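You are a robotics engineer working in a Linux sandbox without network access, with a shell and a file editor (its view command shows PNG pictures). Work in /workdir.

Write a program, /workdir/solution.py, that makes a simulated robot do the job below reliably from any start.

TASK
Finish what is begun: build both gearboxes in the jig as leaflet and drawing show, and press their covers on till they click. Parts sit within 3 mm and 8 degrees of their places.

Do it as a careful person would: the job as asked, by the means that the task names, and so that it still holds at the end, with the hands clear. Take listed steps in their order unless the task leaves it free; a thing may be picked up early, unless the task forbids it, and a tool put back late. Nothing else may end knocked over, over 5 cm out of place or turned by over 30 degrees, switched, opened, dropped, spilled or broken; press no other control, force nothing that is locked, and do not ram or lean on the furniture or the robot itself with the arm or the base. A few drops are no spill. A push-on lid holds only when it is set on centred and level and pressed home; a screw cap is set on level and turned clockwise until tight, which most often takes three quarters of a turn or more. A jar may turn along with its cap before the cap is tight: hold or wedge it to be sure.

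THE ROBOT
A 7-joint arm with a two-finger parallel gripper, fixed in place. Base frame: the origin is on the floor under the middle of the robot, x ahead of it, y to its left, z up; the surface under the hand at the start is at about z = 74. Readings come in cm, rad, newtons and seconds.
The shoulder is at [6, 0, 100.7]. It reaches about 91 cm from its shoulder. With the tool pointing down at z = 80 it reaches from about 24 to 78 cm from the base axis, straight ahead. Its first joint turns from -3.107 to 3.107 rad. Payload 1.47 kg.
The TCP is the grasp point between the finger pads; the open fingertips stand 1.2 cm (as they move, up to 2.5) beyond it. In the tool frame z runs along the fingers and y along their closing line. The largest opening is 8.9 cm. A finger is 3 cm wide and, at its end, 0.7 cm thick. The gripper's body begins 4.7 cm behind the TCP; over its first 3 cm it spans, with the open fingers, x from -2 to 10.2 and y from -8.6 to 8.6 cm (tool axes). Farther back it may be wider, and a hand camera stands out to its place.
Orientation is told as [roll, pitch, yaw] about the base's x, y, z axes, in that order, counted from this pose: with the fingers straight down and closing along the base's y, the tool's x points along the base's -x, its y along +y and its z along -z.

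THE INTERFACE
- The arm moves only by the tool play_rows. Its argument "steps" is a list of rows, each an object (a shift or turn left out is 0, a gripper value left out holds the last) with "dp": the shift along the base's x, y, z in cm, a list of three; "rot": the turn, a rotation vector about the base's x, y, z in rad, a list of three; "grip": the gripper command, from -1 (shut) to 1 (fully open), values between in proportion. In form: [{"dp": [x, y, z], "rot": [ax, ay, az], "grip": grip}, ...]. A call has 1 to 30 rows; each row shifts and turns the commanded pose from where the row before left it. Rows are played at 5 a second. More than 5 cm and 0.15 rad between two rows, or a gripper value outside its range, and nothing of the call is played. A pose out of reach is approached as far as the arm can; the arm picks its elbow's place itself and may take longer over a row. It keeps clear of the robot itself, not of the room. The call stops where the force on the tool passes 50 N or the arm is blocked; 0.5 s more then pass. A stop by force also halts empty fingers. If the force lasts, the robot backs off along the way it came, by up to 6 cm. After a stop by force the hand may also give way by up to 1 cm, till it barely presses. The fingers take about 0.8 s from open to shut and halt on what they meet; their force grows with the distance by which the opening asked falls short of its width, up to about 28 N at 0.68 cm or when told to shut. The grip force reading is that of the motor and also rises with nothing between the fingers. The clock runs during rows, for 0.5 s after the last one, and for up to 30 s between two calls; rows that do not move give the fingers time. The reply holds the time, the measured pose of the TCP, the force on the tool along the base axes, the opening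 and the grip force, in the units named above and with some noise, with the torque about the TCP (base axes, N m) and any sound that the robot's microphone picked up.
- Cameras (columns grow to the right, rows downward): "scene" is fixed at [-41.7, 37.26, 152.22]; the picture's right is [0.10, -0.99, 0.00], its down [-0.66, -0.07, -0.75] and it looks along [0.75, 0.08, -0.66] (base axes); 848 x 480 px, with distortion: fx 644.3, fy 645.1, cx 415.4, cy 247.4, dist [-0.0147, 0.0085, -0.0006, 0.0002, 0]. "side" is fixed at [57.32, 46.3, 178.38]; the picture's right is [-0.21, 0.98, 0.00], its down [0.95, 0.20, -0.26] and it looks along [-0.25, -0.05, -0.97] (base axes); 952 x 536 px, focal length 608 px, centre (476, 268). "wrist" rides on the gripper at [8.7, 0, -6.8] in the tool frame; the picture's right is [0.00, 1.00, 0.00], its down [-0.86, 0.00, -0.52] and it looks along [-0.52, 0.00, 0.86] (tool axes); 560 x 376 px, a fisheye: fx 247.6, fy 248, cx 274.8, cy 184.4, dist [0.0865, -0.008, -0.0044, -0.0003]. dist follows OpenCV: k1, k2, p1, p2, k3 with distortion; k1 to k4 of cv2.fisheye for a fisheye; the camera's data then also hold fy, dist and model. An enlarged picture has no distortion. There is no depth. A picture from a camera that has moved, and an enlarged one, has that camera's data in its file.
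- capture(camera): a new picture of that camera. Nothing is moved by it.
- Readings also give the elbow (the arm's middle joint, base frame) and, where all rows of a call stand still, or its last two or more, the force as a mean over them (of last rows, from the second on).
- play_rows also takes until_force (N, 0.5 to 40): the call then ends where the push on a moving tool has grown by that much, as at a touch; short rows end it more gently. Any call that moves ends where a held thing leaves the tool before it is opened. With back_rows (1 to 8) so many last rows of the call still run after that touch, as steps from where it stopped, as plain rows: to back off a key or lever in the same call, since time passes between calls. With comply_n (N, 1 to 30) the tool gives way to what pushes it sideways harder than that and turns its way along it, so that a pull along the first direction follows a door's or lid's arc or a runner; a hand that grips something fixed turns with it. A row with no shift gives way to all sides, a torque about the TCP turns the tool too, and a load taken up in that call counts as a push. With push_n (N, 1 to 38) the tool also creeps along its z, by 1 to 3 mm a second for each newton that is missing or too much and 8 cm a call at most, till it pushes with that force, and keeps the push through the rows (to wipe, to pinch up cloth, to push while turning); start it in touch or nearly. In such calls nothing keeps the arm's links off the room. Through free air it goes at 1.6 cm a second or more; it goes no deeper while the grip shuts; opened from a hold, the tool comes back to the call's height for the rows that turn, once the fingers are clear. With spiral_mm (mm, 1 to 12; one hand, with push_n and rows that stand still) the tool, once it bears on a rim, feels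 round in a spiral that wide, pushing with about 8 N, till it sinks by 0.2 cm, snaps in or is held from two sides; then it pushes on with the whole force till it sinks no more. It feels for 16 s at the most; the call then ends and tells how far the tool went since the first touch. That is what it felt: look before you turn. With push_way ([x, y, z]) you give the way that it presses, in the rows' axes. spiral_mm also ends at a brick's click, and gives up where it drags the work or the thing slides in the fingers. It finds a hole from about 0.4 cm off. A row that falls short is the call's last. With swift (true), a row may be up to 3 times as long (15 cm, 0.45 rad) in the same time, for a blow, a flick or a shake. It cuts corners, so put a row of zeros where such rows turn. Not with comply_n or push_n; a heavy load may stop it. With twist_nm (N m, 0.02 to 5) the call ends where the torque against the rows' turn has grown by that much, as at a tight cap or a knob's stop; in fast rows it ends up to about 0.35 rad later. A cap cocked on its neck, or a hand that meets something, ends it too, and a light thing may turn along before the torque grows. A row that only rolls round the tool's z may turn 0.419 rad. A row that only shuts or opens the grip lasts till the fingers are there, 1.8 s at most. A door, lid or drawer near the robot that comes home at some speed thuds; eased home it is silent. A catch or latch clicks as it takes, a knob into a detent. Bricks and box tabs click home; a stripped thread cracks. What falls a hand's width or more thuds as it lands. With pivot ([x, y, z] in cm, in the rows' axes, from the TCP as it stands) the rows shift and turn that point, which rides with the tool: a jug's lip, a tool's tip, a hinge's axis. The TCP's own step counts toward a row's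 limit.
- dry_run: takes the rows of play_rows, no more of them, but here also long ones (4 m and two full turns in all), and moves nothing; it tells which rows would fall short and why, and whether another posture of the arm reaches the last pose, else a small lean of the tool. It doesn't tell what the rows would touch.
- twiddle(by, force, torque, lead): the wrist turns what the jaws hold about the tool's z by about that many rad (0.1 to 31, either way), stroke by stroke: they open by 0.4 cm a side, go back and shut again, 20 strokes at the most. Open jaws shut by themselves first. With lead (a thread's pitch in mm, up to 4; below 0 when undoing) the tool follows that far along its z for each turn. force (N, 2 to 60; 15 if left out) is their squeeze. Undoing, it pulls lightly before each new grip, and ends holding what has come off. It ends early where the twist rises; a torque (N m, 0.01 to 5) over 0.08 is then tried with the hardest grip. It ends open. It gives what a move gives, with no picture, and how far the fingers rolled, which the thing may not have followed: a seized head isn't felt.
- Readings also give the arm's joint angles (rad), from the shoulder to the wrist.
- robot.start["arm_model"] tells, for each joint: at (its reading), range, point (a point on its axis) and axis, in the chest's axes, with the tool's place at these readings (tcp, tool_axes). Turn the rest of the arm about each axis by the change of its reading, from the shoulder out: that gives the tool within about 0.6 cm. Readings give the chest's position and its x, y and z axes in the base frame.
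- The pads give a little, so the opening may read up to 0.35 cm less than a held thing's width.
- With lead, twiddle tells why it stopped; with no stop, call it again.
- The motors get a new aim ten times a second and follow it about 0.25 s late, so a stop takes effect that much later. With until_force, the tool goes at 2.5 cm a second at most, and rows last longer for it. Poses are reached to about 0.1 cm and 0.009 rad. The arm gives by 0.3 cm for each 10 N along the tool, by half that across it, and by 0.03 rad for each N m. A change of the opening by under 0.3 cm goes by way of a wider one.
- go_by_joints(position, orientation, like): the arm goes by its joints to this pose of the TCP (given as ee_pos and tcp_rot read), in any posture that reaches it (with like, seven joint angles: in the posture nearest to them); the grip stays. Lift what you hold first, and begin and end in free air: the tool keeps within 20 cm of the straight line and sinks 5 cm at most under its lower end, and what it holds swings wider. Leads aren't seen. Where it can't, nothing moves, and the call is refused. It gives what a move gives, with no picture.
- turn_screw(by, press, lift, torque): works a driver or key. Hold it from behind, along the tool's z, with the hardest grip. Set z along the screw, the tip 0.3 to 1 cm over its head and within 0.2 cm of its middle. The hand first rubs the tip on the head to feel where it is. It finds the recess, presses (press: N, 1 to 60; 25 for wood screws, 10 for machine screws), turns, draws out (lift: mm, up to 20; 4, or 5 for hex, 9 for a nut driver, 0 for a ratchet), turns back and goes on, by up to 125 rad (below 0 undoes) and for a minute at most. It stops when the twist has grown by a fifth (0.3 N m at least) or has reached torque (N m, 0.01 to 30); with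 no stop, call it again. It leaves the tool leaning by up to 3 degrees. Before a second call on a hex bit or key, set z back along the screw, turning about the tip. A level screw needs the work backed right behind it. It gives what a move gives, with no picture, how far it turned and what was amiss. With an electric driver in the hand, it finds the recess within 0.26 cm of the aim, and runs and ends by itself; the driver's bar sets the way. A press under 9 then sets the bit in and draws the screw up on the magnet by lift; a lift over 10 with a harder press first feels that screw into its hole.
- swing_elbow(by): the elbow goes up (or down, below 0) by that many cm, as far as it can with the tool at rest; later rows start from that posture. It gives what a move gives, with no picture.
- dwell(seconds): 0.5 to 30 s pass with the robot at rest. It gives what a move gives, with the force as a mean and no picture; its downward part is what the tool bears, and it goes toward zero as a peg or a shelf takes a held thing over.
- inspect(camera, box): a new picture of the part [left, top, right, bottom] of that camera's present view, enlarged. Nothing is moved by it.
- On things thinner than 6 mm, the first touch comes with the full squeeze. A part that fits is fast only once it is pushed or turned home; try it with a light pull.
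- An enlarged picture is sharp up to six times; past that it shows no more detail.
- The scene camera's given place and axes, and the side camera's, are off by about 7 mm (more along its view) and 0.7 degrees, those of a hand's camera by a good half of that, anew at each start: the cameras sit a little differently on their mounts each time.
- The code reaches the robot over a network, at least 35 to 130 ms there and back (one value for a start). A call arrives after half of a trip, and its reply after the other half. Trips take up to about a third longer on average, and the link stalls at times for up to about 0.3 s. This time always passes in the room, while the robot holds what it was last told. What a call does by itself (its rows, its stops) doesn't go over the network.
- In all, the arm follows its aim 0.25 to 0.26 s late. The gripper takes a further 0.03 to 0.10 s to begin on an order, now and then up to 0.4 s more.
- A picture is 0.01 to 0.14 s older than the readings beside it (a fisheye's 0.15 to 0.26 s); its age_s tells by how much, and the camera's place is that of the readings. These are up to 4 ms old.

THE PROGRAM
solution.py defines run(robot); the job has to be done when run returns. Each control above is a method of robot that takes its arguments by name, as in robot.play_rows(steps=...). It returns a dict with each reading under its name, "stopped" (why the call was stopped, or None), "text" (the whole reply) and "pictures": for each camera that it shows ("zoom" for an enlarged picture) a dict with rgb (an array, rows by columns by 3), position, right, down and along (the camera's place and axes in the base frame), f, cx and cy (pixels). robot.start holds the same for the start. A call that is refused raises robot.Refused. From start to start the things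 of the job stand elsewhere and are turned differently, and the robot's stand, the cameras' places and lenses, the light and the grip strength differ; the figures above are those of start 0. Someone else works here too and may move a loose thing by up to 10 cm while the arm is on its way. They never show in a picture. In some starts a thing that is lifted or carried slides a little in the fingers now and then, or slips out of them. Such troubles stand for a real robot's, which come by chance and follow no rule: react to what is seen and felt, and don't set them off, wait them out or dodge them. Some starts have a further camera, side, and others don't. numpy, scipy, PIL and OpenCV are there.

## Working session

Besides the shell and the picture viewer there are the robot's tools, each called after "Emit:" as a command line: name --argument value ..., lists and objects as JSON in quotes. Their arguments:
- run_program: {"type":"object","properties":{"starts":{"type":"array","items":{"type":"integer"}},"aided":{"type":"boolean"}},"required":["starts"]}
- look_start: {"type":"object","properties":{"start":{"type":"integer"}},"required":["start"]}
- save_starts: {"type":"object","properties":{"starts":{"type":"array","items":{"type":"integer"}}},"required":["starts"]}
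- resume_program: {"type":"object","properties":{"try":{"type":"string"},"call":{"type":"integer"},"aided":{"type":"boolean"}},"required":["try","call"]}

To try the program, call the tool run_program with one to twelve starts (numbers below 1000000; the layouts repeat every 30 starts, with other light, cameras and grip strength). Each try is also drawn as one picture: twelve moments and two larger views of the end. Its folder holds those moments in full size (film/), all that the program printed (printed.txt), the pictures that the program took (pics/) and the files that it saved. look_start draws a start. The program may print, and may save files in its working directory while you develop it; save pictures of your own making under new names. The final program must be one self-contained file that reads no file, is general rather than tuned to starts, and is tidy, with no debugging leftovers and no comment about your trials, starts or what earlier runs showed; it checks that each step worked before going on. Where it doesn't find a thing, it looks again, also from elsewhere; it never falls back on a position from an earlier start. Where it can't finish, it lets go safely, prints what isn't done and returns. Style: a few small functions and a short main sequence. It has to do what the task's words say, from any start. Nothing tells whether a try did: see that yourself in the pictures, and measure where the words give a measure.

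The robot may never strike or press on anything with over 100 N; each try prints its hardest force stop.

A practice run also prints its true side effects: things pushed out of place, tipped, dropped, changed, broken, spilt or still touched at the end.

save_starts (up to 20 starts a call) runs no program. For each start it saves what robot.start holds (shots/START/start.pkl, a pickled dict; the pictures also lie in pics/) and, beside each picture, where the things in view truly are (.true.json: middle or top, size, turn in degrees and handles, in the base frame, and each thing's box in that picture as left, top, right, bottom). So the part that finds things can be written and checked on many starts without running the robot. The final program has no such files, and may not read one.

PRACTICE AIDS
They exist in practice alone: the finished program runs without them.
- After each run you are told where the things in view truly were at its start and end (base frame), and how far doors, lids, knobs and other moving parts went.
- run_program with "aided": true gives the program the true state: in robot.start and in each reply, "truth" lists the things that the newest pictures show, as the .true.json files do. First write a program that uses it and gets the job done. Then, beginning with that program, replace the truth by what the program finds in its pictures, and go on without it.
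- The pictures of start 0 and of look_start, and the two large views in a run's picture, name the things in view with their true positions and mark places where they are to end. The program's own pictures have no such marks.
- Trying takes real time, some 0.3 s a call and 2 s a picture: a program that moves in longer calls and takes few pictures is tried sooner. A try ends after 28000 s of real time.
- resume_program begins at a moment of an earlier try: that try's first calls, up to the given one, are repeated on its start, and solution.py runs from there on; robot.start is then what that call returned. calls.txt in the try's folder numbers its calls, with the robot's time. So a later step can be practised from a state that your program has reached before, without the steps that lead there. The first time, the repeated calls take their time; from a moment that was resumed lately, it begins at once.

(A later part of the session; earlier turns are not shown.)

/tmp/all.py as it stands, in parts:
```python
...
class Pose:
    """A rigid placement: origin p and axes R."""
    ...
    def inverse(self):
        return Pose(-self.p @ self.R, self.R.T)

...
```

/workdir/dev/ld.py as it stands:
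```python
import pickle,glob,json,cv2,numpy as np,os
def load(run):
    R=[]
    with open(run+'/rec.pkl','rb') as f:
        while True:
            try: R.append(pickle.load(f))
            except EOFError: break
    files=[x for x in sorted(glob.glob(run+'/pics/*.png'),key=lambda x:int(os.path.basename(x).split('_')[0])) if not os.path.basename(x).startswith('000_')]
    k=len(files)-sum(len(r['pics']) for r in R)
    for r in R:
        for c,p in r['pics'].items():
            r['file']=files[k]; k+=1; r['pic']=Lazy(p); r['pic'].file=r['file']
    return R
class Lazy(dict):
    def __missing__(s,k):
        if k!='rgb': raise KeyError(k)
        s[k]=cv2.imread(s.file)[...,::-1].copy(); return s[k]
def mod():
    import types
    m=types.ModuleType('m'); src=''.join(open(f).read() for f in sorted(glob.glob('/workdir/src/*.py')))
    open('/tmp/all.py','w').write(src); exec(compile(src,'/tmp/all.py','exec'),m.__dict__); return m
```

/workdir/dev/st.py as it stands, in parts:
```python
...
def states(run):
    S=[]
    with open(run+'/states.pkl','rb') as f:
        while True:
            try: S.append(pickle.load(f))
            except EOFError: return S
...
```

```bash
cd /workdir; cat src/10_base.py src/15_models.py
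```

```text
"""Builds both slide gearboxes in the jig, in the leaflet's order, and presses their covers on.

Lengths are in cm, angles in rad. A fixture's frame has x along the gearbox (from the motor to the
rack), y away from the robot and z up. The hand's frame is the base frame while the tool points
down unturned: the camera is on its -x side and the fingers close along its y.
"""
import contextlib
import itertools
from dataclasses import dataclass

import cv2
import numpy as np
from scipy import ndimage
from scipy.optimize import least_squares, linear_sum_assignment, minimize
from scipy.spatial import ConvexHull
from scipy.spatial.transform import Rotation

UP = np.array([0.0, 0.0, 1.0])
SHOULDER = np.array([6.0, 0.0, 100.7])
TABLE_Z = 74.0
FULL_OPENING, FINGER_WIDTH = 8.9, 3.0
CRUISE_Z = 80.5
ATTEMPTS = 16


class Trouble(Exception):
    """A step can't be finished."""


# ---------------------------------------------------------------- poses and pictures

class Pose:
    """A rigid placement: origin p and axes R."""

    def __init__(self, p=(0, 0, 0), R=np.eye(3)):
        self.p, self.R = np.array(p, float), R

    @staticmethod
    def of(x=0.0, y=0.0, z=0.0, roll=0.0, pitch=0.0, yaw=0.0):
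        return Pose((x, y, z), Rotation.from_euler("xyz", (roll, pitch, yaw)).as_matrix())

    def __call__(self, points):
        return np.asarray(points, float) @ self.R.T + self.p

    def __matmul__(self, other):
        return Pose(self(other.p), self.R @ other.R)

    def inverse(self):
        return Pose(-self.p @ self.R, self.R.T)

    def shifted(self, by):
        return Pose(self.p + by, self.R)

    def at_height(self, z):
        return Pose((*self.p[:2], z), self.R)

    def nudged(self, by):
        """Shifted by by[:3] and turned about its origin by by[3:], both in base axes."""
        return Pose(self.p + by[:3], Rotation.from_rotvec(by[3:]).as_matrix() @ self.R)

    def minus(self, other):
        """The nudge that leads from other to this pose."""
        return np.r_[self.p - other.p, Rotation.from_matrix(self.R @ other.R.T).as_rotvec()]

    def backed(self, by):
        """Shifted along its own z."""
        return self.shifted(by * self.R[:, 2])

    @property
    def yaw(self):
        return np.arctan2(self.R[1, 0] - self.R[0, 1], self.R[0, 0] + self.R[1, 1])


class View:
    """A picture with its camera; fix corrects the camera's given place on its mount."""

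    def __init__(self, picture, fix=Pose()):
        self.picture, self.rgb = picture, picture["rgb"]
        axes = np.array([picture[k] for k in ("right", "down", "along")]).T
        self.camera = Pose(picture["position"], Rotation.from_matrix(axes).as_matrix()) @ fix
        self.focal = np.array([picture["f"], picture.get("fy", picture["f"])])
        self.centre = np.array([picture["cx"], picture["cy"]])

    def project(self, points):
        q = (points - self.camera.p) @ self.camera.R
        if self.picture.get("model") != "fisheye":
            return self.centre + self.focal * q[..., :2] / np.maximum(q[..., 2:], 1e-3)
        radius = np.hypot(q[..., :1], q[..., 1:2]) + 1e-9
        angle = np.arctan2(radius, q[..., 2:])
        angle = angle * np.polyval([*self.picture["dist"][::-1], 1], np.minimum(angle, 1.4) ** 2)
        return self.centre + self.focal * q[..., :2] * angle / radius

    def middle(self, z):
        """The point at this height that an enlarged picture shows in its middle."""
        ray = self.camera.R @ np.r_[(np.divide(self.rgb.shape[1::-1], 2) - self.centre) / self.focal, 1]
        return self.camera.p + ray * (z - self.camera.p[2]) / ray[2]

    def sample(self, points):
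        """The picture's colours at a grid of points; zero outside the picture."""
        return cv2.remap(np.float32(self.rgb), np.float32(self.project(points)), None, cv2.INTER_LINEAR)


class Sheet:
    """A grid of points on the x-y plane of a frame, to draw pictures to scale on."""

    def __init__(self, frame, size, step):
        self.frame, self.step = frame, step
        x, y = (np.arange(-round(s / 2 / step), round(s / 2 / step) + 1) * step for s in size)
        self.corner = np.array([x[0], y[0]])
        self.points = frame(np.dstack([*np.meshgrid(x, y), np.zeros((len(y), len(x)))]))

    def pose(self, cell, turn=0.0):
        return self.frame @ Pose.of(*(self.corner + np.array(cell) * self.step), yaw=turn)

    def cells(self, points):
        return ((points - self.frame.p) @ self.frame.R[:, :2] - self.corner) / self.step

    def index(self, points):
        """The rows and columns of the cells under the points."""
        cells = np.clip(self.cells(points).round().astype(int), 0, np.subtract(self.points.shape[1::-1], 1))
        return cells[..., 1], cells[..., 0]


def blueness(rgb):
    return np.log((rgb[..., 2] + 4) / (rgb[..., 0] + 4))


def outlines(mask):
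    return cv2.findContours(mask.astype(np.uint8), cv2.RETR_EXTERNAL, cv2.CHAIN_APPROX_NONE)[0]


def long_box(outline):
    """Middle, length, width and direction of the smallest rectangle round an outline."""
    middle, (length, width), turn = cv2.minAreaRect(outline)
    if length < width:
        length, width, turn = width, length, turn + 90
    return middle, length, width, np.radians(turn)


# ---------------------------------------------------------------- the hand

def tip_depth(opening):
    """How far the fingertips stand below the TCP at this opening."""
    return 5.5 * np.sqrt(1 - (opening / 11 - 0.148) ** 2) - 3.0


def wrapped(angle):
    return (angle + np.pi) % (2 * np.pi) - np.pi


def bearing(pose):
    return np.arctan2(pose.p[1], pose.p[0] - SHOULDER[0])


def wrist_yaw(pose):
    """The pose's yaw, counted within the one full turn that the last joint has there."""
    return bearing(pose) - (bearing(pose) - pose.yaw) % (2 * np.pi)


def in_reach(pose):
    """Whether the arm is long enough for the pose, and the last joint is well off its ends."""
    wrist = pose.backed(24.7).p - SHOULDER
    return (np.linalg.norm(wrist) < 71 and np.hypot(*wrist[:2]) > 22
            and abs(bearing(pose) - wrist_yaw(pose) - np.pi) < 2.6)


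def leaning(point, angle):
    """A frame at the point whose z leans toward the robot, so that a hand in it reaches farther."""
    way = np.cross(point - SHOULDER, UP)
    return Pose(point).nudged(np.r_[0, 0, 0, angle * way / np.linalg.norm(way)])


class Hand:
    """Moves the hand and takes its pictures."""

    def __init__(self, robot):
        self.robot, self.reading = robot, robot.start
        self.opening, self.sounds = FULL_OPENING, []
        self.lens, self.fix = robot.start["pictures"]["wrist"], Pose()
        self.mount = self.pose.inverse() @ View(self.lens).camera
        self.take_stock()

    @property
    def pose(self):
        return Pose.of(*self.reading["ee_pos"], *self.reading["tcp_rot"])

    @property
    def width(self):
        return self.reading["grip_width"]

    def take_stock(self):
        """Takes the present pose as the one that the next row starts from."""
        joints, self.aim = self.reading["joint angles"], self.pose
        rough = bearing(self.aim) - np.pi - joints[6]
        self.yaw = rough + wrapped(self.aim.yaw - rough)

    def row(self, nudge=np.zeros(6)):
        grip = float(np.clip(2 * self.opening / FULL_OPENING - 1, -1, 1))
        return {"dp": nudge[:3].tolist(), "rot": nudge[3:].tolist(), "grip": grip}

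    def play(self, rows, **options):
        """Plays rows; tells whether all of them ran."""
        for first in range(0, len(rows), 30):
            self.reading = self.robot.play_rows(steps=rows[first:first + 30], **options)
            self.sounds += [line for line in self.reading["text"].splitlines() if line.startswith("heard")]
            if self.reading["stopped"] or "out of reach" in self.reading["text"]:
                self.take_stock()
                return False
        return True

    def rows_to(self, goal, step):
        """Rows along the straight line to goal, turning the way that the last joint allows."""
        start, first_yaw, last_yaw = self.aim, self.yaw, wrist_yaw(goal)
        leans = [Rotation.from_matrix(p.R @ Pose.of(yaw=-p.yaw).R).as_rotvec() for p in (start, goal)]
        turn = abs(last_yaw - first_yaw) + np.linalg.norm(leans[1] - leans[0])
        count = int(max(np.linalg.norm(goal.p - start.p) / step, turn / 0.14) - 1e-3) + 1
        rows = []
        for t in np.arange(1, count + 1) / count:
            self.yaw = first_yaw + t * (last_yaw - first_yaw)
            upright = Pose.of(*(start.p + t * (goal.p - start.p)), yaw=self.yaw)
            pose = upright.nudged(np.r_[0, 0, 0, leans[0] + t * (leans[1] - leans[0])])
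            rows.append(self.row(pose.minus(self.aim)))
            self.aim = pose
        return rows

    def go(self, *poses, step=4.5, **options):
        """Goes through the poses with a short rest at each; tells whether nothing stopped it."""
        rows = []
        for pose in poses:
            rows += self.rows_to(pose, step) + [self.row()]
        return self.play(rows, **options)

    def feel_to(self, goal, force, step=0.4):
        """Goes slowly to goal, stopping at a touch; tells whether it got that far down."""
        return self.go(goal, step=step, until_force=force) or (self.pose.p - goal.p) @ goal.R[:, 2] < 0.12

    def settle(self, goal, tolerance, force=5):
        """Feels its way to just above goal, and comes down on it till it is met within the tolerance (hand axes)."""
        if not self.feel_to(goal.backed(0.3), force):
            return False
        for count in range(30):
            self.aim = self.aim.nudged(self.pose.minus(self.aim) / (count + 2))
            if not self.play(self.rows_to(goal.backed(0.2), 1) + self.rows_to(goal, 1) + [self.row()] * 2):
                return False
            miss = (self.pose.p - goal.p) @ goal.R
            if (np.abs(miss) < np.multiply(tolerance, 1 + count / 20)).all() or miss[2] > 0.25:
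                break
        return miss[2] < 0.25

    def open_to(self, opening, rows=3):
        self.opening = opening
        self.play([self.row()] * rows)

    def unwind(self):
        """Brings the elbow back over the line from shoulder to hand."""
        pose = self.aim
        joints = [bearing(pose), 0, 0, 2, 0, 1, bearing(pose) - wrist_yaw(pose) - np.pi]
        angles = Rotation.from_matrix(pose.R).as_euler("xyz").tolist()
        with contextlib.suppress(self.robot.Refused):
            self.reading = self.robot.go_by_joints(position=pose.p.tolist(), orientation=angles, like=joints)
        self.take_stock()

    def look(self):
        self.reading = self.robot.dwell(seconds=1)
        return View(self.robot.capture(camera="wrist")["pictures"]["wrist"], self.fix)

    def zoom(self, points, rest=True):
        """An enlarged picture of the part of the hand camera's view that holds these points."""
        if rest:
            self.reading = self.robot.dwell(seconds=1)
        lens = View(self.lens)
        lens.camera = self.pose @ self.mount @ self.fix
        pixels = np.clip(lens.project(points), 0, lens.rgb.shape[1::-1])
        low, high = pixels.min(0), pixels.max(0)
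        half = max(45, (high - low).max() / 2 + 4)
        box = np.r_[(low + high) / 2 - half, (low + high) / 2 + half]
        box = np.clip(box, 0, lens.rgb.shape[1::-1] * 2).astype(int).tolist()
        return View(self.robot.inspect(camera="wrist", box=box)["pictures"]["zoom"], self.fix)


# ---------------------------------------------------------------- the things

def box(x, y, z):
    """The corners of a box, from its spans."""
    return np.array(list(itertools.product(x, y, z)), float)


def drum(diameter, span, axis=1, flats=9.0):
    """The corners of a cylinder round the x or y axis, perhaps cut flat above and below."""
    angles = np.linspace(0, 2 * np.pi, 16, endpoint=False)
    ring = diameter / 2 * np.c_[np.cos(angles), np.sin(angles)]
    ring[:, 1] = np.clip(ring[:, 1], -flats / 2, flats / 2)
    return np.vstack([np.insert(ring, axis, end, axis=1) for end in span])


def axle(*hub):
    return [("steel", drum(0.18, (-1.1, hub[0]))), ("steel", drum(0.18, (hub[1], 1.1)))]


def filled(corners, step):
    """Points all through a convex piece."""
    spans = [np.linspace(low, high, int((high - low) / step) + 2) for low, high in zip(corners.min(0), corners.max(0))]
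    grid, faces = box(*spans), ConvexHull(corners).equations
    return np.vstack([corners, grid[(grid @ faces[:, :3].T + faces[:, 3]).max(1) < 1e-6]])


class Shape:
    """Convex pieces, each given by its colour and corners; the first is the most telling."""

    def __init__(self, *pieces):
        self.colours, self.pieces = zip(*pieces)
        self.corners = np.vstack(self.pieces)
        self.splits = np.cumsum([len(piece) for piece in self.pieces])[:-1]
        self.middles = np.array([piece.mean(0) for piece in self.pieces])
        self.radius = np.linalg.norm(self.corners, axis=1).max()
        self.cloud = np.vstack([filled(piece, 0.06) for piece in self.pieces])


@dataclass(eq=False)
class Kind:
    """A sort of part. Its frame is that of its seat, which is given in the housing's frame."""
    name: str
    shape: Shape
    seat: tuple
    tips: tuple = (0, 0, -0.55)    # where the fingertips hold it on the way to its seat
    width: float = 2.2             # how wide it is there
    rolls: tuple = range(-60, 61, 20)    # how it may come to lie, in degrees about its x
    pitches: tuple = (0,)                # and about its y
    on_axle: bool = True

    @property
    def round(self):
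        return self.on_axle and len(self.pitches) == 1


@dataclass(eq=False)
class Part:
    kind: Kind
    pose: Pose
    lost: bool = False     # it may be anywhere; its pose is where it was last known to be
    askew: bool = False    # it is about where its pose says, but may lie anyhow


MOTOR = Kind("motor", Shape(
    ("blue", drum(2, (-1.5, -1), 0, 1.54)), ("blue", drum(0.9, (-1.68, -1.5), 0)),
    ("grey", drum(2, (-1, 1), 0, 1.54)), ("white", drum(0.55, (1.18, 1.62), 0))),
    (-3.88, 0, 1.85), (-0.3, 0, -0.25), 1.94, (0, 60, 90, -60), (0, -90), False)
CROWN = Kind("crown wheel", Shape(
    ("green", drum(1.4, (0.34, 0.6))), ("green", drum(0.5, (-0.6, 0.34))), *axle(-0.6, 0.6)),
    (-1.73, 0, 1.8), (0, 0.03, -0.55))
PAWL = Kind("stop pawl", Shape(
    ("white", box((-1.25, 1.15), (-0.5, -0.22), (-0.55, -0.25))), ("white", drum(0.52, (-0.5, 0.15))),
    ("white", drum(0.4, (0.15, 0.58))), *axle(-0.5, 0.58)), (0.23, 0, 1.8),
    rolls=range(-50, 51, 25), pitches=(0, 30, 90, 120, 160, 200, 240, 270, 330))
STEP = Kind("step wheel", Shape(
    ("white", drum(1.3, (-0.1, 0.12))), ("white", drum(0.52, (0.12, 0.52))), *axle(-0.1, 0.52)), (-0.76, 0, 1.8))
CAM = Kind("cam wheel", Shape(
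    ("yellow", drum(1.42, (0.2, 0.48))), ("yellow", drum(0.5, (-0.08, 0.2))), *axle(-0.08, 0.48)),
    (1.25, 0, 1.8), (0, 0.03, -0.55))
RACK = Kind("rack", Shape(
    ("slate", box((-2.3, 1.9), (-0.075, 0.595), (-0.3, 0.15))), ("white", box((1.9, 2.3), (-0.05, 0.57), (-0.3, 0.15))),
    ("slate", box((1.15, 1.85), (-0.6, -0.075), (-0.3, 0.3)))),
    (4.35, 0, 1.4), (-0.6, 0.26, -0.17), 0.67, (0, 90, 180, 270), (0,), False)
COVER = Kind("cover", Shape(
    ("dark", box((-5.7, 2.08), (-1.3, 1.3), (-0.5, 0.5))), ("dark", box((2.08, 5.7), (-1, 1), (-0.5, 0.5)))),
    (0, 0, 2.5), (-0.5, 0, -0.15), 2.6, (0, 90), (0,), False)
LEAFLET_ORDER = (MOTOR, CROWN, PAWL, STEP, CAM, RACK, COVER)

HOUSING = Shape(*[("housing", box(*spans)) for spans in (
    ((-5.58, 2.08), (-1.3, 1.3), (1.97, 2)), ((2.08, 5.7), (-1, 1), (1.07, 1.1)),
    ((-5.7, -5.58), (-1.3, -1.05), (1.97, 2)), ((-5.7, -5.58), (1.05, 1.3), (1.97, 2)),
    ((2.08, 5.7), (0.78, 1), (1.1, 2)), ((2.08, 4.6), (-1, -0.78), (1.1, 2)))])
NOTCH = 0.31
SLOT_X, SLOT_WIDTH = 6.12, 1.56    # the gap in the jig's end wall that the rack lies in
JIG_TOP = 2.0
POCKETS = (Pose.of(0, 2.2), Pose.of(0, -2.2))
JIG = Shape(*[("black", box((-5.8, 5.8), y, (1.9, JIG_TOP))) for y in ((0.85, 3.55), (-3.55, -0.85))],
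            *[("table", box((-5.8, 5.8), y, (1.9, JIG_TOP))) for y in ((3.55, 4.3), (-0.85, 0.85), (-4.3, -3.55))],
            *[("table", box(x, (-4.3, 4.3), (1.9, JIG_TOP))) for x in ((5.8, 6.5), (-6.5, -5.8))],
            *[("dark", box(x, (-1.15, 1.15), (0, 0.3))) for x in ((6.5, 8.7), (-8.7, -6.5))])

TRAY_SIZE = (18.8, 11.0)
TRAY_TOP = 0.6
TRAY_SCREWS = box((-8.8, 8.8), (-4.9, 4.9), (0.7,))
FORKS = [Pose(spot) for spot in box((-6.6, -2.2, 2.2, 6.6), (-2.4, 2.6), (1.6,))]
TRAY = Shape(("tray", box((-9.4, 9.4), (-5.5, 5.5), (0, TRAY_TOP))),
             *[("tray", fork(box((-0.38, 0.38), y, (-1, 0.25))))
               for fork in FORKS for y in ((0.72, 0.9), (-0.9, -0.72))])

# Ranges of yellowness, greenness and brightness (logarithms, with the table's colour as the gauge).
COLOURS = {"table": ((0.13, 0.5), (-0.16, 0.04), (-2.0, 0.9)), "housing": ((-9, 0.22), (-9, 9), (-9, 9)),
           "white": ((-0.3, 0.13), (-0.1, 0.12), (-0.7, 9)), "steel": ((-0.35, 0.15), (-0.1, 0.15), (-1.1, 9)),
           "grey": ((-0.35, 0.14), (-0.1, 0.2), (-1.5, 9)), "dark": ((-0.35, 0.14), (-9, 9), (-9, 9)),
           "slate": ((-0.35, 0.12), (0.01, 0.22), (-1.6, 9)),
           "green": ((0.45, 9), (0.06, 9), (-1.6, 9)), "yellow": ((0.6, 9), (-0.3, 0.03), (-0.95, 9)),
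           "blue": ((-9, -0.95), (-9, 9), (-9, 9)), "tray": ((-9, -0.35), (-9, 9), (-9, 9)),
           "black": ((-0.5, 0.3), (-9, 9), (-9, -1.1))}
COLOUR_BLUR = np.array([0.05, 0.04, 0.25], np.float32)
TABLE_TINT = np.array([1.1, 1.03, 0.92], np.float32)
TONE_AXES = np.array([[0.5, -1, 1 / 3], [1, 1, 1 / 3], [-1.5, 0, 1 / 3]], np.float32)
```

```bash
cd /workdir; cat dev/t_rackx.py; cat dev/calls.py; cat dev/rec.py
```

```text
"""rack offsets along the housing over time, from recorded truth"""
import sys,glob; sys.path.insert(0,'/workdir/dev')
from st import *
m=mod()
for run in sys.argv[1:]:
    R=load(run); out={0:[],1:[]}
    S=states(run); J=m.Pose(S[-1]['jig'][0],S[-1]['tray'][1])
    for r in R:
        T=r['reply'].get('truth') if r.get('pics') else None
        if not T: continue
        H=[t for t in T if t['name']=='housing half']
        for t in T:
            if t['name']=='slide rack':
                q=J.inverse()(t['centre'])
                if abs(q[0]-4.4)<2.5 and abs(abs(q[1])-2.2)<.6 and q[2]>1:
                    n=int(q[1]<0); h=[J.inverse()(x['centre']) for x in H]; h=[x for x in h if abs(x[1]-q[1])<1]
                    cov=any(c['name']=='housing cover' and abs(J.inverse()(c['centre'])[1]-q[1])<.7 and abs(J.inverse()(c['centre'])[0])<1 for c in T)
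                    if h:
                        v=(round(q[0]-h[0][0],2),cov)
                        if not out[n] or out[n][-1][1:]!=v: out[n].append((r['n'],*v))
    print(run[5:],*[' '.join(f"{a}:{b}{'C'*c}" for a,b,c in out[n])+' |' for n in (0,1)])
import sys; sys.path.insert(0,'/workdir/dev')
from st import *
m=mod(); run=sys.argv[1]; R=load(run); a,b=int(sys.argv[2]),int(sys.argv[3]); S=states(run); s=[s for s in S if s['n']<=max(a,S[0]['n'])][-1]; tray=m.Pose(*s['tray']); J=m.Pose(m.Pose(*s['jig']).p,tray.R)
for r in R:
    if a<=r['n']<=b and r['name']!='inspect':
        d=r['reply']; k={x:y for x,y in r['args'].items() if x not in('steps','seconds','position','orientation','like')}; st=r['args'].get('steps',[])
        p=m.Pose.of(*d['ee_pos'],*d['tcp_rot'])
        print(r['n'],r['name'][:5],len(st) or '',k or '',f"g{(st[-1]['grip']+1)*4.45:.2f}" if st else '','->',J.inverse()(p.p),f"y{np.degrees(m.wrapped(p.yaw-J.yaw)):.0f} w{d['grip_width']} gf{d['grip_force']} F{d['ft_force']}",(d['stopped'] or '')[:50])


class Recorder:
    def __init__(s, robot):
        import pickle, time
        s.r, s.start, s.Refused, s.n = robot, robot.start, robot.Refused, 0
        s.f = open('rec.pkl', 'wb'); s.pickle = pickle; s.tag = ''; s.out = open('log.txt', 'w'); s.last = robot.start
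    def log(s, *a): print(f'[{s.n} {s.last.get("time", 0):.0f}s]', *a, file=s.out, flush=True)
    def __getattr__(s, name):
        def call(**k):
            r = getattr(s.r, name)(**k); s.n += 1
            if 'ee_pos' in r: s.before, s.last = s.last, r
            if r.get('pictures'): s.lastpic = r
            d = {a: b for a, b in r.items() if a != 'pictures'}
            pics = {c: {a: b for a, b in p.items() if a != 'rgb'} for c, p in r.get('pictures', {}).items()}
            s.pickle.dump(dict(n=s.n, name=name, args=k, reply=d, pics=pics, tag=s.tag, pose=(s.last['ee_pos'], s.last['tcp_rot'], s.last['grip_width'])), s.f); s.f.flush()
            if name == 'play_rows' and (r['stopped'] or 'heard' in r['text'] or 'out of reach' in r['text']):
                s.log('   #', r['stopped'], 'OUT OF REACH' * ('out of reach' in r['text']), [l for l in r['text'].splitlines() if 'heard' in l], r['ee_pos'], r['grip_width'])
            return r
        return call
```

```bash
cd /workdir; cat src/40_bench.py
```

```text
# ---------------------------------------------------------------- what is where on the bench

BOARD_SLOPE = 1 / np.tan(np.radians(19))
CORRIDOR_Y = -5.0
CAMERA = np.array([-8.7, 0, 6.8])
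SWEEPS = ((range(-9, 60, 21), -7), (range(-19, 70, 17), 0), (range(-14, 70, 19), -13))


def hand_points(opening, shut):
    """Points of the hand's underside, with all that the fingers sweep in shutting; the origin is at the tips."""
    pad = opening / 2
    side = np.vstack([box(np.linspace(-1.6, 1.6, 13), np.linspace(shut / 2, pad + 0.8, 8), (0, 0.3, 0.8, 1.5, 3)),
                      box((-0.9, 0, 0.9), (pad + 1.1, pad + 1.4), (0.85, 2.5, 4)), box((-0.6, 0.6), (pad + 4.2,), (7,)),
                      box((-3, 0, 3), (0, 5.1), (7.2, 10, 14)), box((-10.7, -7, 5.7), (0, 1.4), (8, 12.6)),
                      box((-6, 0, 6), (0, 6), (18, 24, 30))])
    return np.vstack([side, side * (1, -1, 1)])


def tilt(kind, pose):
    """How far the part is from lying as it does in its seat."""
    return abs(np.arcsin(pose.R[2, 1])) if kind.round else np.arccos(np.clip(pose.R[2, 2], -1, 1))


def tidied(kind, pose):
    """Of the poses in which the part looks the same, the most upright."""
    if kind.round:
        return Pose.of(*pose.p, roll=np.arcsin(pose.R[2, 1]), yaw=np.arctan2(-pose.R[0, 1], pose.R[1, 1]))
    return pose @ Pose.of(roll=np.pi) if kind in (MOTOR, COVER) and pose.R[2, 2] < 0 else pose


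def resting_poses(kind, pose):
    """The ways in which the part can rest on the table or the tray, where the pose is and pointing as it does."""
    ways = [Pose.of(roll=roll, yaw=np.arctan2(pose.R[1, 0], pose.R[0, 0])) for roll in np.radians(kind.rolls)]
    return [way.shifted(np.r_[pose.p[:2], floor - way(kind.shape.corners)[:, 2].min()])
            for way in ways for floor in (TABLE_Z, TABLE_Z + TRAY_TOP)]


class Bench:
    """Knows where things lie and how high they stand, and brings the hand there."""

    def __init__(self, hand):
        self.hand, self.tray = hand, calibrate(hand)
        self.plan = Sheet(self.tray @ Pose.of(20, -2), (130, 60), 0.1)
        self.forks = [self.tray @ fork for fork in FORKS]
        self.jig, self.parts = None, []
        views = []
        for xs, y in SWEEPS:
            views += self.sweep(xs, y)
            self.map_table(views)
            sights = self.read_from_afar(views)
            self.jig = spot(sights, JIG, [Pose.of(yaw=yaw) for yaw in np.radians(range(-90, 90, 15))], TABLE_Z)
            if self.jig:
                break
        else:
            raise Trouble("the jig wasn't found")
        self.housings, self.slots = map(list, zip(*[self.find_housing(self.jig @ pocket) for pocket in POCKETS]))
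        self.list_parts(sights)

    def list_parts(self, sights):
        """Notes roughly where the parts lie: the wheels and pawls in the forks, the rest on the table."""
        wheels = [kind for kind in 2 * LEAFLET_ORDER if kind.on_axle]
        ways = [[max((fork, fork @ FLIP), key=lambda pose: match(sights, kind.shape, pose)) for fork in self.forks]
                for kind in wheels]
        scores = [[likeness(sights, kind.shape, pose) for pose in poses] for kind, poses in zip(wheels, ways)]
        self.parts = [Part(wheels[n], ways[n][fork]) for n, fork in zip(*linear_sum_assignment(scores, maximize=True))]
        for shape, pose in self.others(None) + [(HOUSING, housing) for housing in self.housings]:
            account_for(sights, shape, pose)
        for kind in (COVER, COVER, MOTOR, MOTOR, RACK, RACK):
            pose = spot(sights, kind.shape, turns(), TABLE_Z - kind.shape.corners[:, 2].min())
            if pose:
                account_for(sights, kind.shape, pose)
            self.parts.append(Part(kind, pose or self.jig, lost=pose is None))

    def part(self, kind, n):
        return [part for part in self.parts if part.kind is kind][n]

    def seat(self, kind, n):
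        """Where such a part belongs in housing n; the rack's knob also has to pass the jig's slot."""
        aside = self.housings[n].inverse()(self.slots[n])[1] * (kind is RACK)
        return self.housings[n] @ Pose(kind.seat) @ Pose.of(y=min(aside, 0.6 * aside))

    def others(self, part):
        """The shapes and poses of the jig and of the other parts whose places are known."""
        things = [(other.kind.shape, other.pose) for other in self.parts if other is not part and not other.lost]
        return things + [(JIG, self.jig)]

    # -- room and ways

    def map_table(self, views):
        """Notes the table's colour and outline, and the boards that lean at its back."""
        strip = Sheet(self.tray @ Pose.of(0, -11), (20, 8), 0.2)
        colours = np.vstack([view.sample(strip.points).reshape(-1, 3) for view in views])
        self.table_colour = np.median(colours[colours.any(1)], 0)
        wood = paper = False
        for view in views:
            sight = Sight(view, self.plan, self.table_colour)
            wood, paper = wood | (sight["table"] > 0), paper | (sight["white"] > 0)
        wood = ndimage.binary_opening(wood, np.ones((5, 60)))
        table = cv2.fillConvexPoly(np.zeros(wood.shape, np.uint8), cv2.convexHull(max(outlines(wood), key=len)), 1)
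        paper = ndimage.binary_opening(paper, iterations=2) & (self.tray.inverse()(self.plan.points)[..., 1] > 0)
        labels, _ = ndimage.label(paper)
        paper &= np.bincount(labels.ravel())[labels] * self.plan.step ** 2 > 15
        depth = np.cumsum(ndimage.binary_opening(np.maximum.accumulate(paper), np.ones((1, 25))), 0)
        self.ground = np.float32(TABLE_Z + depth * self.plan.step * BOARD_SLOPE)
        self.on_table = (table > 0) & ~ndimage.binary_dilation(depth, iterations=2)

    def relief(self, part):
        """The height of the highest other thing over each cell of the plan."""
        heights = self.ground.copy()
        points = np.vstack([pose(shape.cloud) for shape, pose in [(TRAY, self.tray), *self.others(part)]])
        np.maximum.at(heights, self.plan.index(points), points[:, 2])
        return heights

    def headroom(self, points, heights):
        return (points[:, 2] - heights[self.plan.index(points)]).min()

    def travel(self, goal, height=CRUISE_Z):
        """Goes over everything to above goal; it turns, and passes the boards, only well in front of them."""
        hand = self.hand
        ends = [pose.at_height(max(height, pose.p[2])) for pose in (hand.aim, goal)]
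        depths = [self.tray.inverse()(pose.p)[1] for pose in ends]
        if abs(wrist_yaw(goal) - hand.yaw) > 0.3 or max(depths) > 3.5 and np.linalg.norm(ends[0].p - ends[1].p) > 10:
            ends[1:1] = [pose.shifted(min(0, CORRIDOR_Y - y) * self.tray.R[:, 1]) for pose, y in zip(ends, depths)]
        return hand.go(*ends)

    def travel_empty(self, goal):
        """The same for an empty hand, whose arm is first put in a good posture."""
        hand = self.hand
        if abs(hand.reading["joint angles"][2]) > 0.7:
            self.travel(self.tray @ Pose.of(np.clip(self.tray.inverse()(hand.aim.p)[0], 0, 35), -10, 16))
            hand.unwind()
        return self.travel(goal)

    def viewpoints(self, target, height, angles):
        """Hand poses that show the target at these angles (ahead, aside) from under the camera."""
        body = hand_points(self.hand.opening + 1, 0) - 3 * UP
        eyes = [height * np.r_[-np.tan(np.radians(pair)), 1] for pair in angles]
        for lean, rise, turn in itertools.product((0, 0.2, 0.4, 0.6), (1, 1.3), sorted(range(-6, 6), key=abs)):
            frame = leaning(target, lean) @ Pose.of(yaw=self.hand.yaw + turn * np.pi / 6)
            poses = [frame @ Pose(rise * eye - CAMERA) for eye in eyes]
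            if all(in_reach(pose) and self.headroom(pose(body), self.ground) > 2.5 for pose in poses):
                return poses
        return []

    # -- looking

    def sweep(self, xs, y):
        """Pictures of the table from high up, two at each of these places along it."""
        views = []
        for x in xs:
            poses = [leaning(self.tray((x, y, 0)), lean) @ Pose.of(z=20, yaw=self.tray.yaw) for lean in (0, 0.15, 0.3)]
            for pose in [pose for pose in poses if in_reach(pose)][:1]:
                self.travel_empty(pose)
                views.append(self.hand.zoom(pose(box((-14, 10), (-22, 2), (-20,)))))
                views.append(self.hand.zoom(pose(box((-14, 10), (-2, 22), (-20,))), rest=False))
        return views

    def read(self, view, sheet, things=()):
        """The view as a sight in which the boards, the floor and these things are accounted for."""
        sight = Sight(view, sheet, self.table_colour)
        rays = sheet.points - sight.eye
        sight.free &= self.on_table[self.plan.index(sight.eye + rays * (TABLE_Z - sight.eye[2]) / rays[..., 2:])]
        for shape, pose in things:
            sight.account_for(shape, pose)
        return sight

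    def read_from_afar(self, views, things=()):
        return [self.read(view, Sheet(Pose(view.middle(TABLE_Z + 1), self.tray.R), (34, 34), 0.1), things)
                for view in views]

    def close_up(self, target, sheet, height):
        """Three enlarged pictures of the sheet, from round the target."""
        views = []
        for pose in self.viewpoints(target, height, ((3, 0), (24, 21), (24, -21))):
            if views:
                self.hand.go(pose)
            else:
                self.travel_empty(pose)
            views.append(self.hand.zoom(sheet.points[::20, ::20].reshape(-1, 3)))
        return views

    def fit_housing(self, views, guesses):
        """The housing's pose, if the views show it clearly."""
        sheet = Sheet(guesses[0].shifted(JIG_TOP * UP), (14, 5), 0.03)
        sights = [self.read(view, sheet, [(part.kind.shape, part.pose) for part in self.parts
                                          if part.kind is RACK and not part.lost]) for view in views]
        pose = best_fit(sights, HOUSING, guesses, FLAT)
        return by_edges(views, pose) if likeness(sights, HOUSING, pose) > 0.3 else None

    def find_housing(self, pocket):
        """The pose of the housing in this pocket, and the middle of the jig's slot at its end."""
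        sheet = Sheet(pocket.shifted(JIG_TOP * UP), (14, 5), 0.03)
        for height in (15, 18):
            views = self.close_up(sheet.frame.p, sheet, height)
            pose = self.fit_housing(views, [pocket, pocket @ FLIP])
            if pose:
                across = Sheet(pose @ Pose.of(SLOT_X, 0, JIG_TOP, yaw=np.pi / 2), (3, 0.4), 0.01)
                y = shift_to_edges(views, [across], (-SLOT_WIDTH / 2, SLOT_WIDTH / 2), np.arange(-0.25, 0.25, 0.005))
                return pose, pose((SLOT_X, y, 0))
        raise Trouble("a housing wasn't found in the jig")

    def measure(self, sights, part, guess, least):
        """The part's pose in close sights: near the guess if it lies there, or else any; None if it isn't seen."""
        kind, shape = part.kind, part.kind.shape
        if not (part.lost or part.askew):
            pose = best_fit(sights, shape, [best_fit(sights, shape, [guess, guess @ FLIP], FLAT)], FREE)
            pose = tidied(kind, pose)
            as_guessed = tilt(kind, pose) < 0.3 and abs(pose.p[2] - guess.p[2]) < 0.45
            if as_guessed and likeness(sights, shape, pose) > 1.4 * least:
                return pose
        guesses = [sights[0].scan(shape, way)[1] for way in turns(kind.rolls, kind.pitches)]
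        guesses = [pose.at_height(TABLE_Z + z) for pose in guesses for z in np.arange(0.5, 3.6, 0.5)]
        pose = tidied(kind, best_fit(sights, shape, guesses, FREE))
        floor = TABLE_Z + 1.1 * (np.abs(self.jig.inverse()(pose.p)[:2]) < (6, 4)).all()
        return pose if likeness(sights, shape, pose) > least and pose.p[2] > floor + 0.05 else None

    def at_rest(self, sights, kind, pose):
        """The pose made exact, if the part lies in a fork or rests on the table or the tray."""
        if kind.on_axle:
            for fork in (fork @ flip for fork in self.forks for flip in (Pose(), FLIP)):
                miss = (fork.inverse() @ pose).minus(Pose())
                if (np.abs(miss) < (0.15, 0.7, 0.17, 0.15, 0.1, 0.1)).all():
                    return fork @ Pose.of(y=miss[1])
            return pose
        guesses, share = resting_poses(kind, pose), 0.93
        if kind is MOTOR:    # its sides mirror what is near, so its height tells its roll better than its outline does
            guesses, share = [guess for guess in guesses if -0.14 < pose.p[2] - guess.p[2] < 0.09], 0.75
        rest = best_fit(sights, kind.shape, guesses, FLAT) if guesses else pose
        return rest if match(sights, kind.shape, rest) > share * match(sights, kind.shape, pose) else pose

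    def examine(self, part, guess):
        """Looks closely where the part is guessed to be, and at a housing under it; tells whether it is there."""
        kind, reach = part.kind, part.kind.shape.radius + 1.7
        under = [n for n, housing in enumerate(self.housings)
                 if (np.abs(housing.inverse()(guess.p)[:2]) < (7, 2.2)).all()]
        sheet = Sheet(Pose(guess.p, self.tray.R), (2 * reach, 2 * reach), 0.03)
        target, shown = guess.p, sheet
        for housing in (self.housings[n] for n in under):
            target = housing(np.clip(housing.inverse()(guess.p), -2.5, 2.5))
            shown = Sheet(housing.shifted(JIG_TOP * UP), (14, 7), 0.03)
        views = self.close_up(target, shown, 11 + 0.8 * reach)
        sights = [self.read(view, sheet, self.others(part)) for view in views]
        pose = self.measure(sights, part, guess, 0.3 if not under else 0.2 if part.lost else 0.15) if views else None
        if pose is None:
            return False
        part.pose, part.lost = pose if under else self.at_rest(sights, kind, pose), False
        if kind is not COVER:
            for n in under:
                self.housings[n] = self.fit_housing(views, [self.housings[n]]) or self.housings[n]
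        return True

    def find(self, part):
        """Finds the part: where it was last, else near there, else anywhere on the table."""
        if not part.lost and self.examine(part, part.pose):
            return
        part.lost, kind = True, part.kind
        x, y, _ = self.tray.inverse()(part.pose.p)
        for xs, y in (([x + 2], min(y, 0)), *SWEEPS):
            sights = self.read_from_afar(self.sweep(xs, y), [(TRAY, self.tray), *self.others(part)])
            for _ in range(3 if sights else 0):
                guess = spot(sights, kind.shape, turns(kind.rolls[::2], kind.pitches[::4], 30), TABLE_Z + 1)
                if guess is None:
                    break
                if self.examine(part, guess):
                    return
                account_for(sights, kind.shape, guess)
        raise Trouble(f"a {kind.name} wasn't found")
```

```bash
cd /workdir; python3 dev/t_rackx.py runs/029_*; cat > dev/t_last.py <<'EOF'
"""truth of housings/racks/covers over the last calls of a run, in the tray-turned jig frame"""
import sys; sys.path.insert(0,'/workdir/dev')
from st import *
m=mod(); run=sys.argv[1]; a=int(sys.argv[2])
R=load(run); S=states(run); J=m.Pose(S[-1]['jig'][0],S[-1]['tray'][1])
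last=None
for r in R:
    T=r['reply'].get('truth') if r.get('pics') else None
    if not T or r['n']<a: continue
    o=[]
    for t in T:
        q=J.inverse()(t['centre'])
        if t['name'] in('housing half','slide rack','housing cover','assembly jig') or 'jig' in t['name']:
            if abs(q[0])<8 and abs(q[1])<3: o.append(f"{t['name'][-5:]}({q[0]:.2f},{q[1]:.2f},{q[2]:.1f})")
    o=' '.join(sorted(o))
    if o!=last: print(r['n'],o)
    last=o
EOF
python3 dev/t_last.py runs/029_start56 760; python3 dev/calls.py runs/029_start56 806 811;  python3 dev/calls.py runs/029_start56 818 824
```

```text
029_start56 738:4.31 853:4.38 916:4.6C 923:4.53C | 674:4.31 771:4.38 805:4.81C 812:4.53C |
029_start59 533:4.31 602:4.38 634:4.53C 641:4.45C 647:4.38C | 569:4.38 758:4.38C 778:4.31C |
029_start60 539:4.45 607:4.38 640:4.38C 647:4.31C | 574:4.31 688:4.24 757:4.38C 764:4.31C 777:4.24C |
029_start65 533:4.38 657:4.31 688:4.38C 701:4.31C 708:4.24C | 494:4.38 568:4.24 609:4.31C 616:4.24C |
771  half(0.33,-1.99,1.4)  half(0.54,2.32,1.4)  rack(4.71,-2.13,1.4)  rack(4.85,2.25,1.4)
805  half(0.40,-2.06,1.4)  half(0.54,2.32,1.4)  rack(4.85,2.25,1.4)  rack(5.20,-2.06,1.4) cover(0.40,-1.92,2.6)
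812  half(0.04,-1.99,1.4)  half(0.54,2.32,1.4)  rack(4.57,-1.99,1.4)  rack(4.85,2.25,1.4) cover(0.11,-1.92,2.6)
818  half(0.04,-1.99,1.4)  half(0.54,2.32,1.4)  rack(4.57,-1.99,1.4)  rack(4.85,2.25,1.4) cover(0.04,-1.99,2.5)
853  half(0.04,-1.99,1.4)  half(0.47,2.25,1.4)  rack(4.57,-1.99,1.4)  rack(4.85,2.25,1.4) cover(0.04,-1.99,2.5)
916  half(0.04,-1.99,1.4)  half(0.32,2.39,1.4)  rack(4.57,-1.99,1.4)  rack(4.92,2.32,1.4) cover(0.04,-1.99,2.5) cover(0.32,2.39,2.6)
923  half(0.04,-1.99,1.4)  half(0.11,2.32,1.4)  rack(4.57,-1.99,1.4)  rack(4.64,2.32,1.4) cover(0.04,-1.99,2.5) cover(0.04,2.39,2.6)
929  half(0.04,-1.99,1.4)  half(0.11,2.46,1.4)  rack(4.57,-1.99,1.4)  rack(4.64,2.32,1.4) cover(0.04,-1.99,2.5) cover(0.11,2.46,2.5)Traceback (most recent call last):
  File "/workdir/dev/calls.py", line 7, in <module>
    p=m.Pose.of(*d['ee_pos'],*d['tcp_rot'])
                 ~^^^^^^^^^^
KeyError: 'ee_pos'
Traceback (most recent call last):
  File "/workdir/dev/calls.py", line 7, in <module>
    p=m.Pose.of(*d['ee_pos'],*d['tcp_rot'])
                 ~^^^^^^^^^^
KeyError: 'ee_pos'
```

```bash
cd /workdir; sed -i "s/r\['name'\]!='inspect'/'ee_pos' in r['reply'] and r['name']!='inspect'/" dev/calls.py; python3 dev/calls.py runs/029_start59 752 772 | cut -c1-170; python3 dev/calls.py runs/029_start56 806 811 | cut -c1-170; python3 dev/t_last.py runs/029_start59 740;  python3 dev/t_last.py runs/029_start60 740; cat dev/ed.py
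```

```text
752 play_ 4  g2.10 -> [-0.3  -1.99  5.6 ] y-180 w2.6 gf13.3 F[-0.6, -0.6, -0.2] 
753 play_ 4 {'until_force': 5} g2.10 -> [-0.31 -1.99  5.3 ] y-180 w2.6 gf13.0 F[-0.7, -0.8, 1.6] 
754 play_ 2  g2.10 -> [-0.3  -2.    5.26] y-180 w2.6 gf13.6 F[0.0, 0.3, 2.4] 
755 play_ 4 {'until_force': 5} g2.10 -> [-0.33 -2.01  5.1 ] y-180 w2.6 gf13.1 F[-0.4, -0.8, -0.5] stopped in row 4: the force on the tool changed by
756 play_ 3  g3.20 -> [-0.33 -2.01  5.1 ] y-180 w3.16 gf0.0 F[0.0, 0.3, 0.5] 
757 play_ 4  g3.20 -> [-0.36 -1.92  6.59] y-180 w3.16 gf0.1 F[0.8, -0.4, -0.2] 
760 play_ 6  g0.10 -> [10.64 -1.62  6.31] y-180 w0.01 gf22.2 F[0.0, 0.0, -0.4] 
761 play_ 2  g0.10 -> [10.64 -1.77  4.78] y-180 w0.01 gf23.4 F[0.4, -0.5, -0.9] 
762 play_ 4 {'until_force': 4} g0.10 -> [10.49 -1.76  3.54] y-180 w0.01 gf23.2 F[0.6, -0.3, -0.6] 
763 play_ 10 {'until_force': 4} g0.10 -> [ 8.28 -1.8   3.64] y-180 w0.01 gf23.1 F[-0.2, 0.0, 0.0] 
764 play_ 2  g0.10 -> [ 8.94 -1.76  3.65] y-180 w0.01 gf22.7 F[0.7, -0.5, 0.4] 
767 play_ 6  g0.80 -> [-0.23 -1.7   7.18] y-180 w0.8 gf0.0 F[-1.1, 0.9, 0.7] 
768 play_ 2  g0.80 -> [-0.2  -1.87  6.44] y-180 w0.8 gf0.0 F[-0.3, 0.4, -0.2] 
769 play_ 21 {'until_force': 12} g0.80 -> [-0.17 -1.87  5.49] y-180 w0.8 gf0.7 F[-1.1, -0.2, 2.6] stopped in row 14: the force on the tool changed b
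770 play_ 2  g0.80 -> [-0.2  -2.1   6.96] y-180 w0.8 gf0.0 F[-0.5, 0.3, 1.0] 
807 play_ 6  g0.10 -> [10.54 -1.73  6.7 ] y-0 w0.01 gf19.4 F[-1.0, 1.2, 0.2] 
808 play_ 2  g0.10 -> [10.51 -1.72  4.93] y-0 w0.01 gf19.8 F[-0.2, 0.1, 0.2] 
809 play_ 4 {'until_force': 4} g0.10 -> [10.54 -1.69  3.67] y-0 w0.01 gf20.1 F[0.4, -0.3, 1.2] 
810 play_ 10 {'until_force': 4} g0.10 -> [ 8.42 -1.74  3.57] y-0 w0.01 gf19.7 F[0.0, -0.1, 0.4] 
811 play_ 2  g0.10 -> [ 8.99 -1.7   3.6 ] y-0 w0.01 gf20.6 F[0.1, -0.6, -0.6] 
758  half(0.22,-2.06,1.4)  half(0.29,2.40,1.4)  rack(4.60,-2.20,1.4)  rack(4.67,2.40,1.4) cover(0.22,-2.06,2.5) cover(0.29,2.40,2.5)
765  half(0.08,-2.06,1.4)  half(0.29,2.40,1.4)  rack(4.46,-2.20,1.4)  rack(4.67,2.40,1.4) cover(0.08,-2.06,2.5) cover(0.29,2.40,2.5)
771  half(0.15,-1.99,1.4)  half(0.29,2.40,1.4)  rack(4.53,-2.13,1.4)  rack(4.67,2.40,1.4) cover(0.15,-1.99,2.5) cover(0.29,2.40,2.5)
778  half(0.15,-1.99,1.4)  half(0.29,2.40,1.4)  rack(4.46,-2.20,1.4)  rack(4.67,2.40,1.4) cover(0.15,-1.99,2.5) cover(0.29,2.40,2.5)
757  half(0.23,-2.10,1.4)  half(0.23,2.29,1.4)  rack(4.54,2.36,1.4)  rack(4.61,-2.10,1.4) cover(0.23,-2.10,2.5) cover(0.23,2.29,2.5)
764  half(0.23,-2.10,1.4)  half(0.23,2.29,1.4)  rack(4.54,-2.17,1.4)  rack(4.54,2.36,1.4) cover(0.23,-2.10,2.5) cover(0.23,2.29,2.5)
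777  half(0.23,-2.10,1.4)  half(0.23,2.29,1.4)  rack(4.47,-2.10,1.4)  rack(4.54,2.36,1.4) cover(0.23,-2.10,2.5) cover(0.23,2.29,2.5)
def sub(f,a,b):
    f='/workdir/src/'+f; s=open(f).read(); assert s.count(a)==1,(f,s.count(a),a); open(f,'w').write(s.replace(a,b))
def between(f,a,b,new):
    f='/workdir/src/'+f; s=open(f).read(); i=s.index(a); j=s.index(b,i) if b else len(s); open(f,'w').write(s[:i]+new+s[j:])
```

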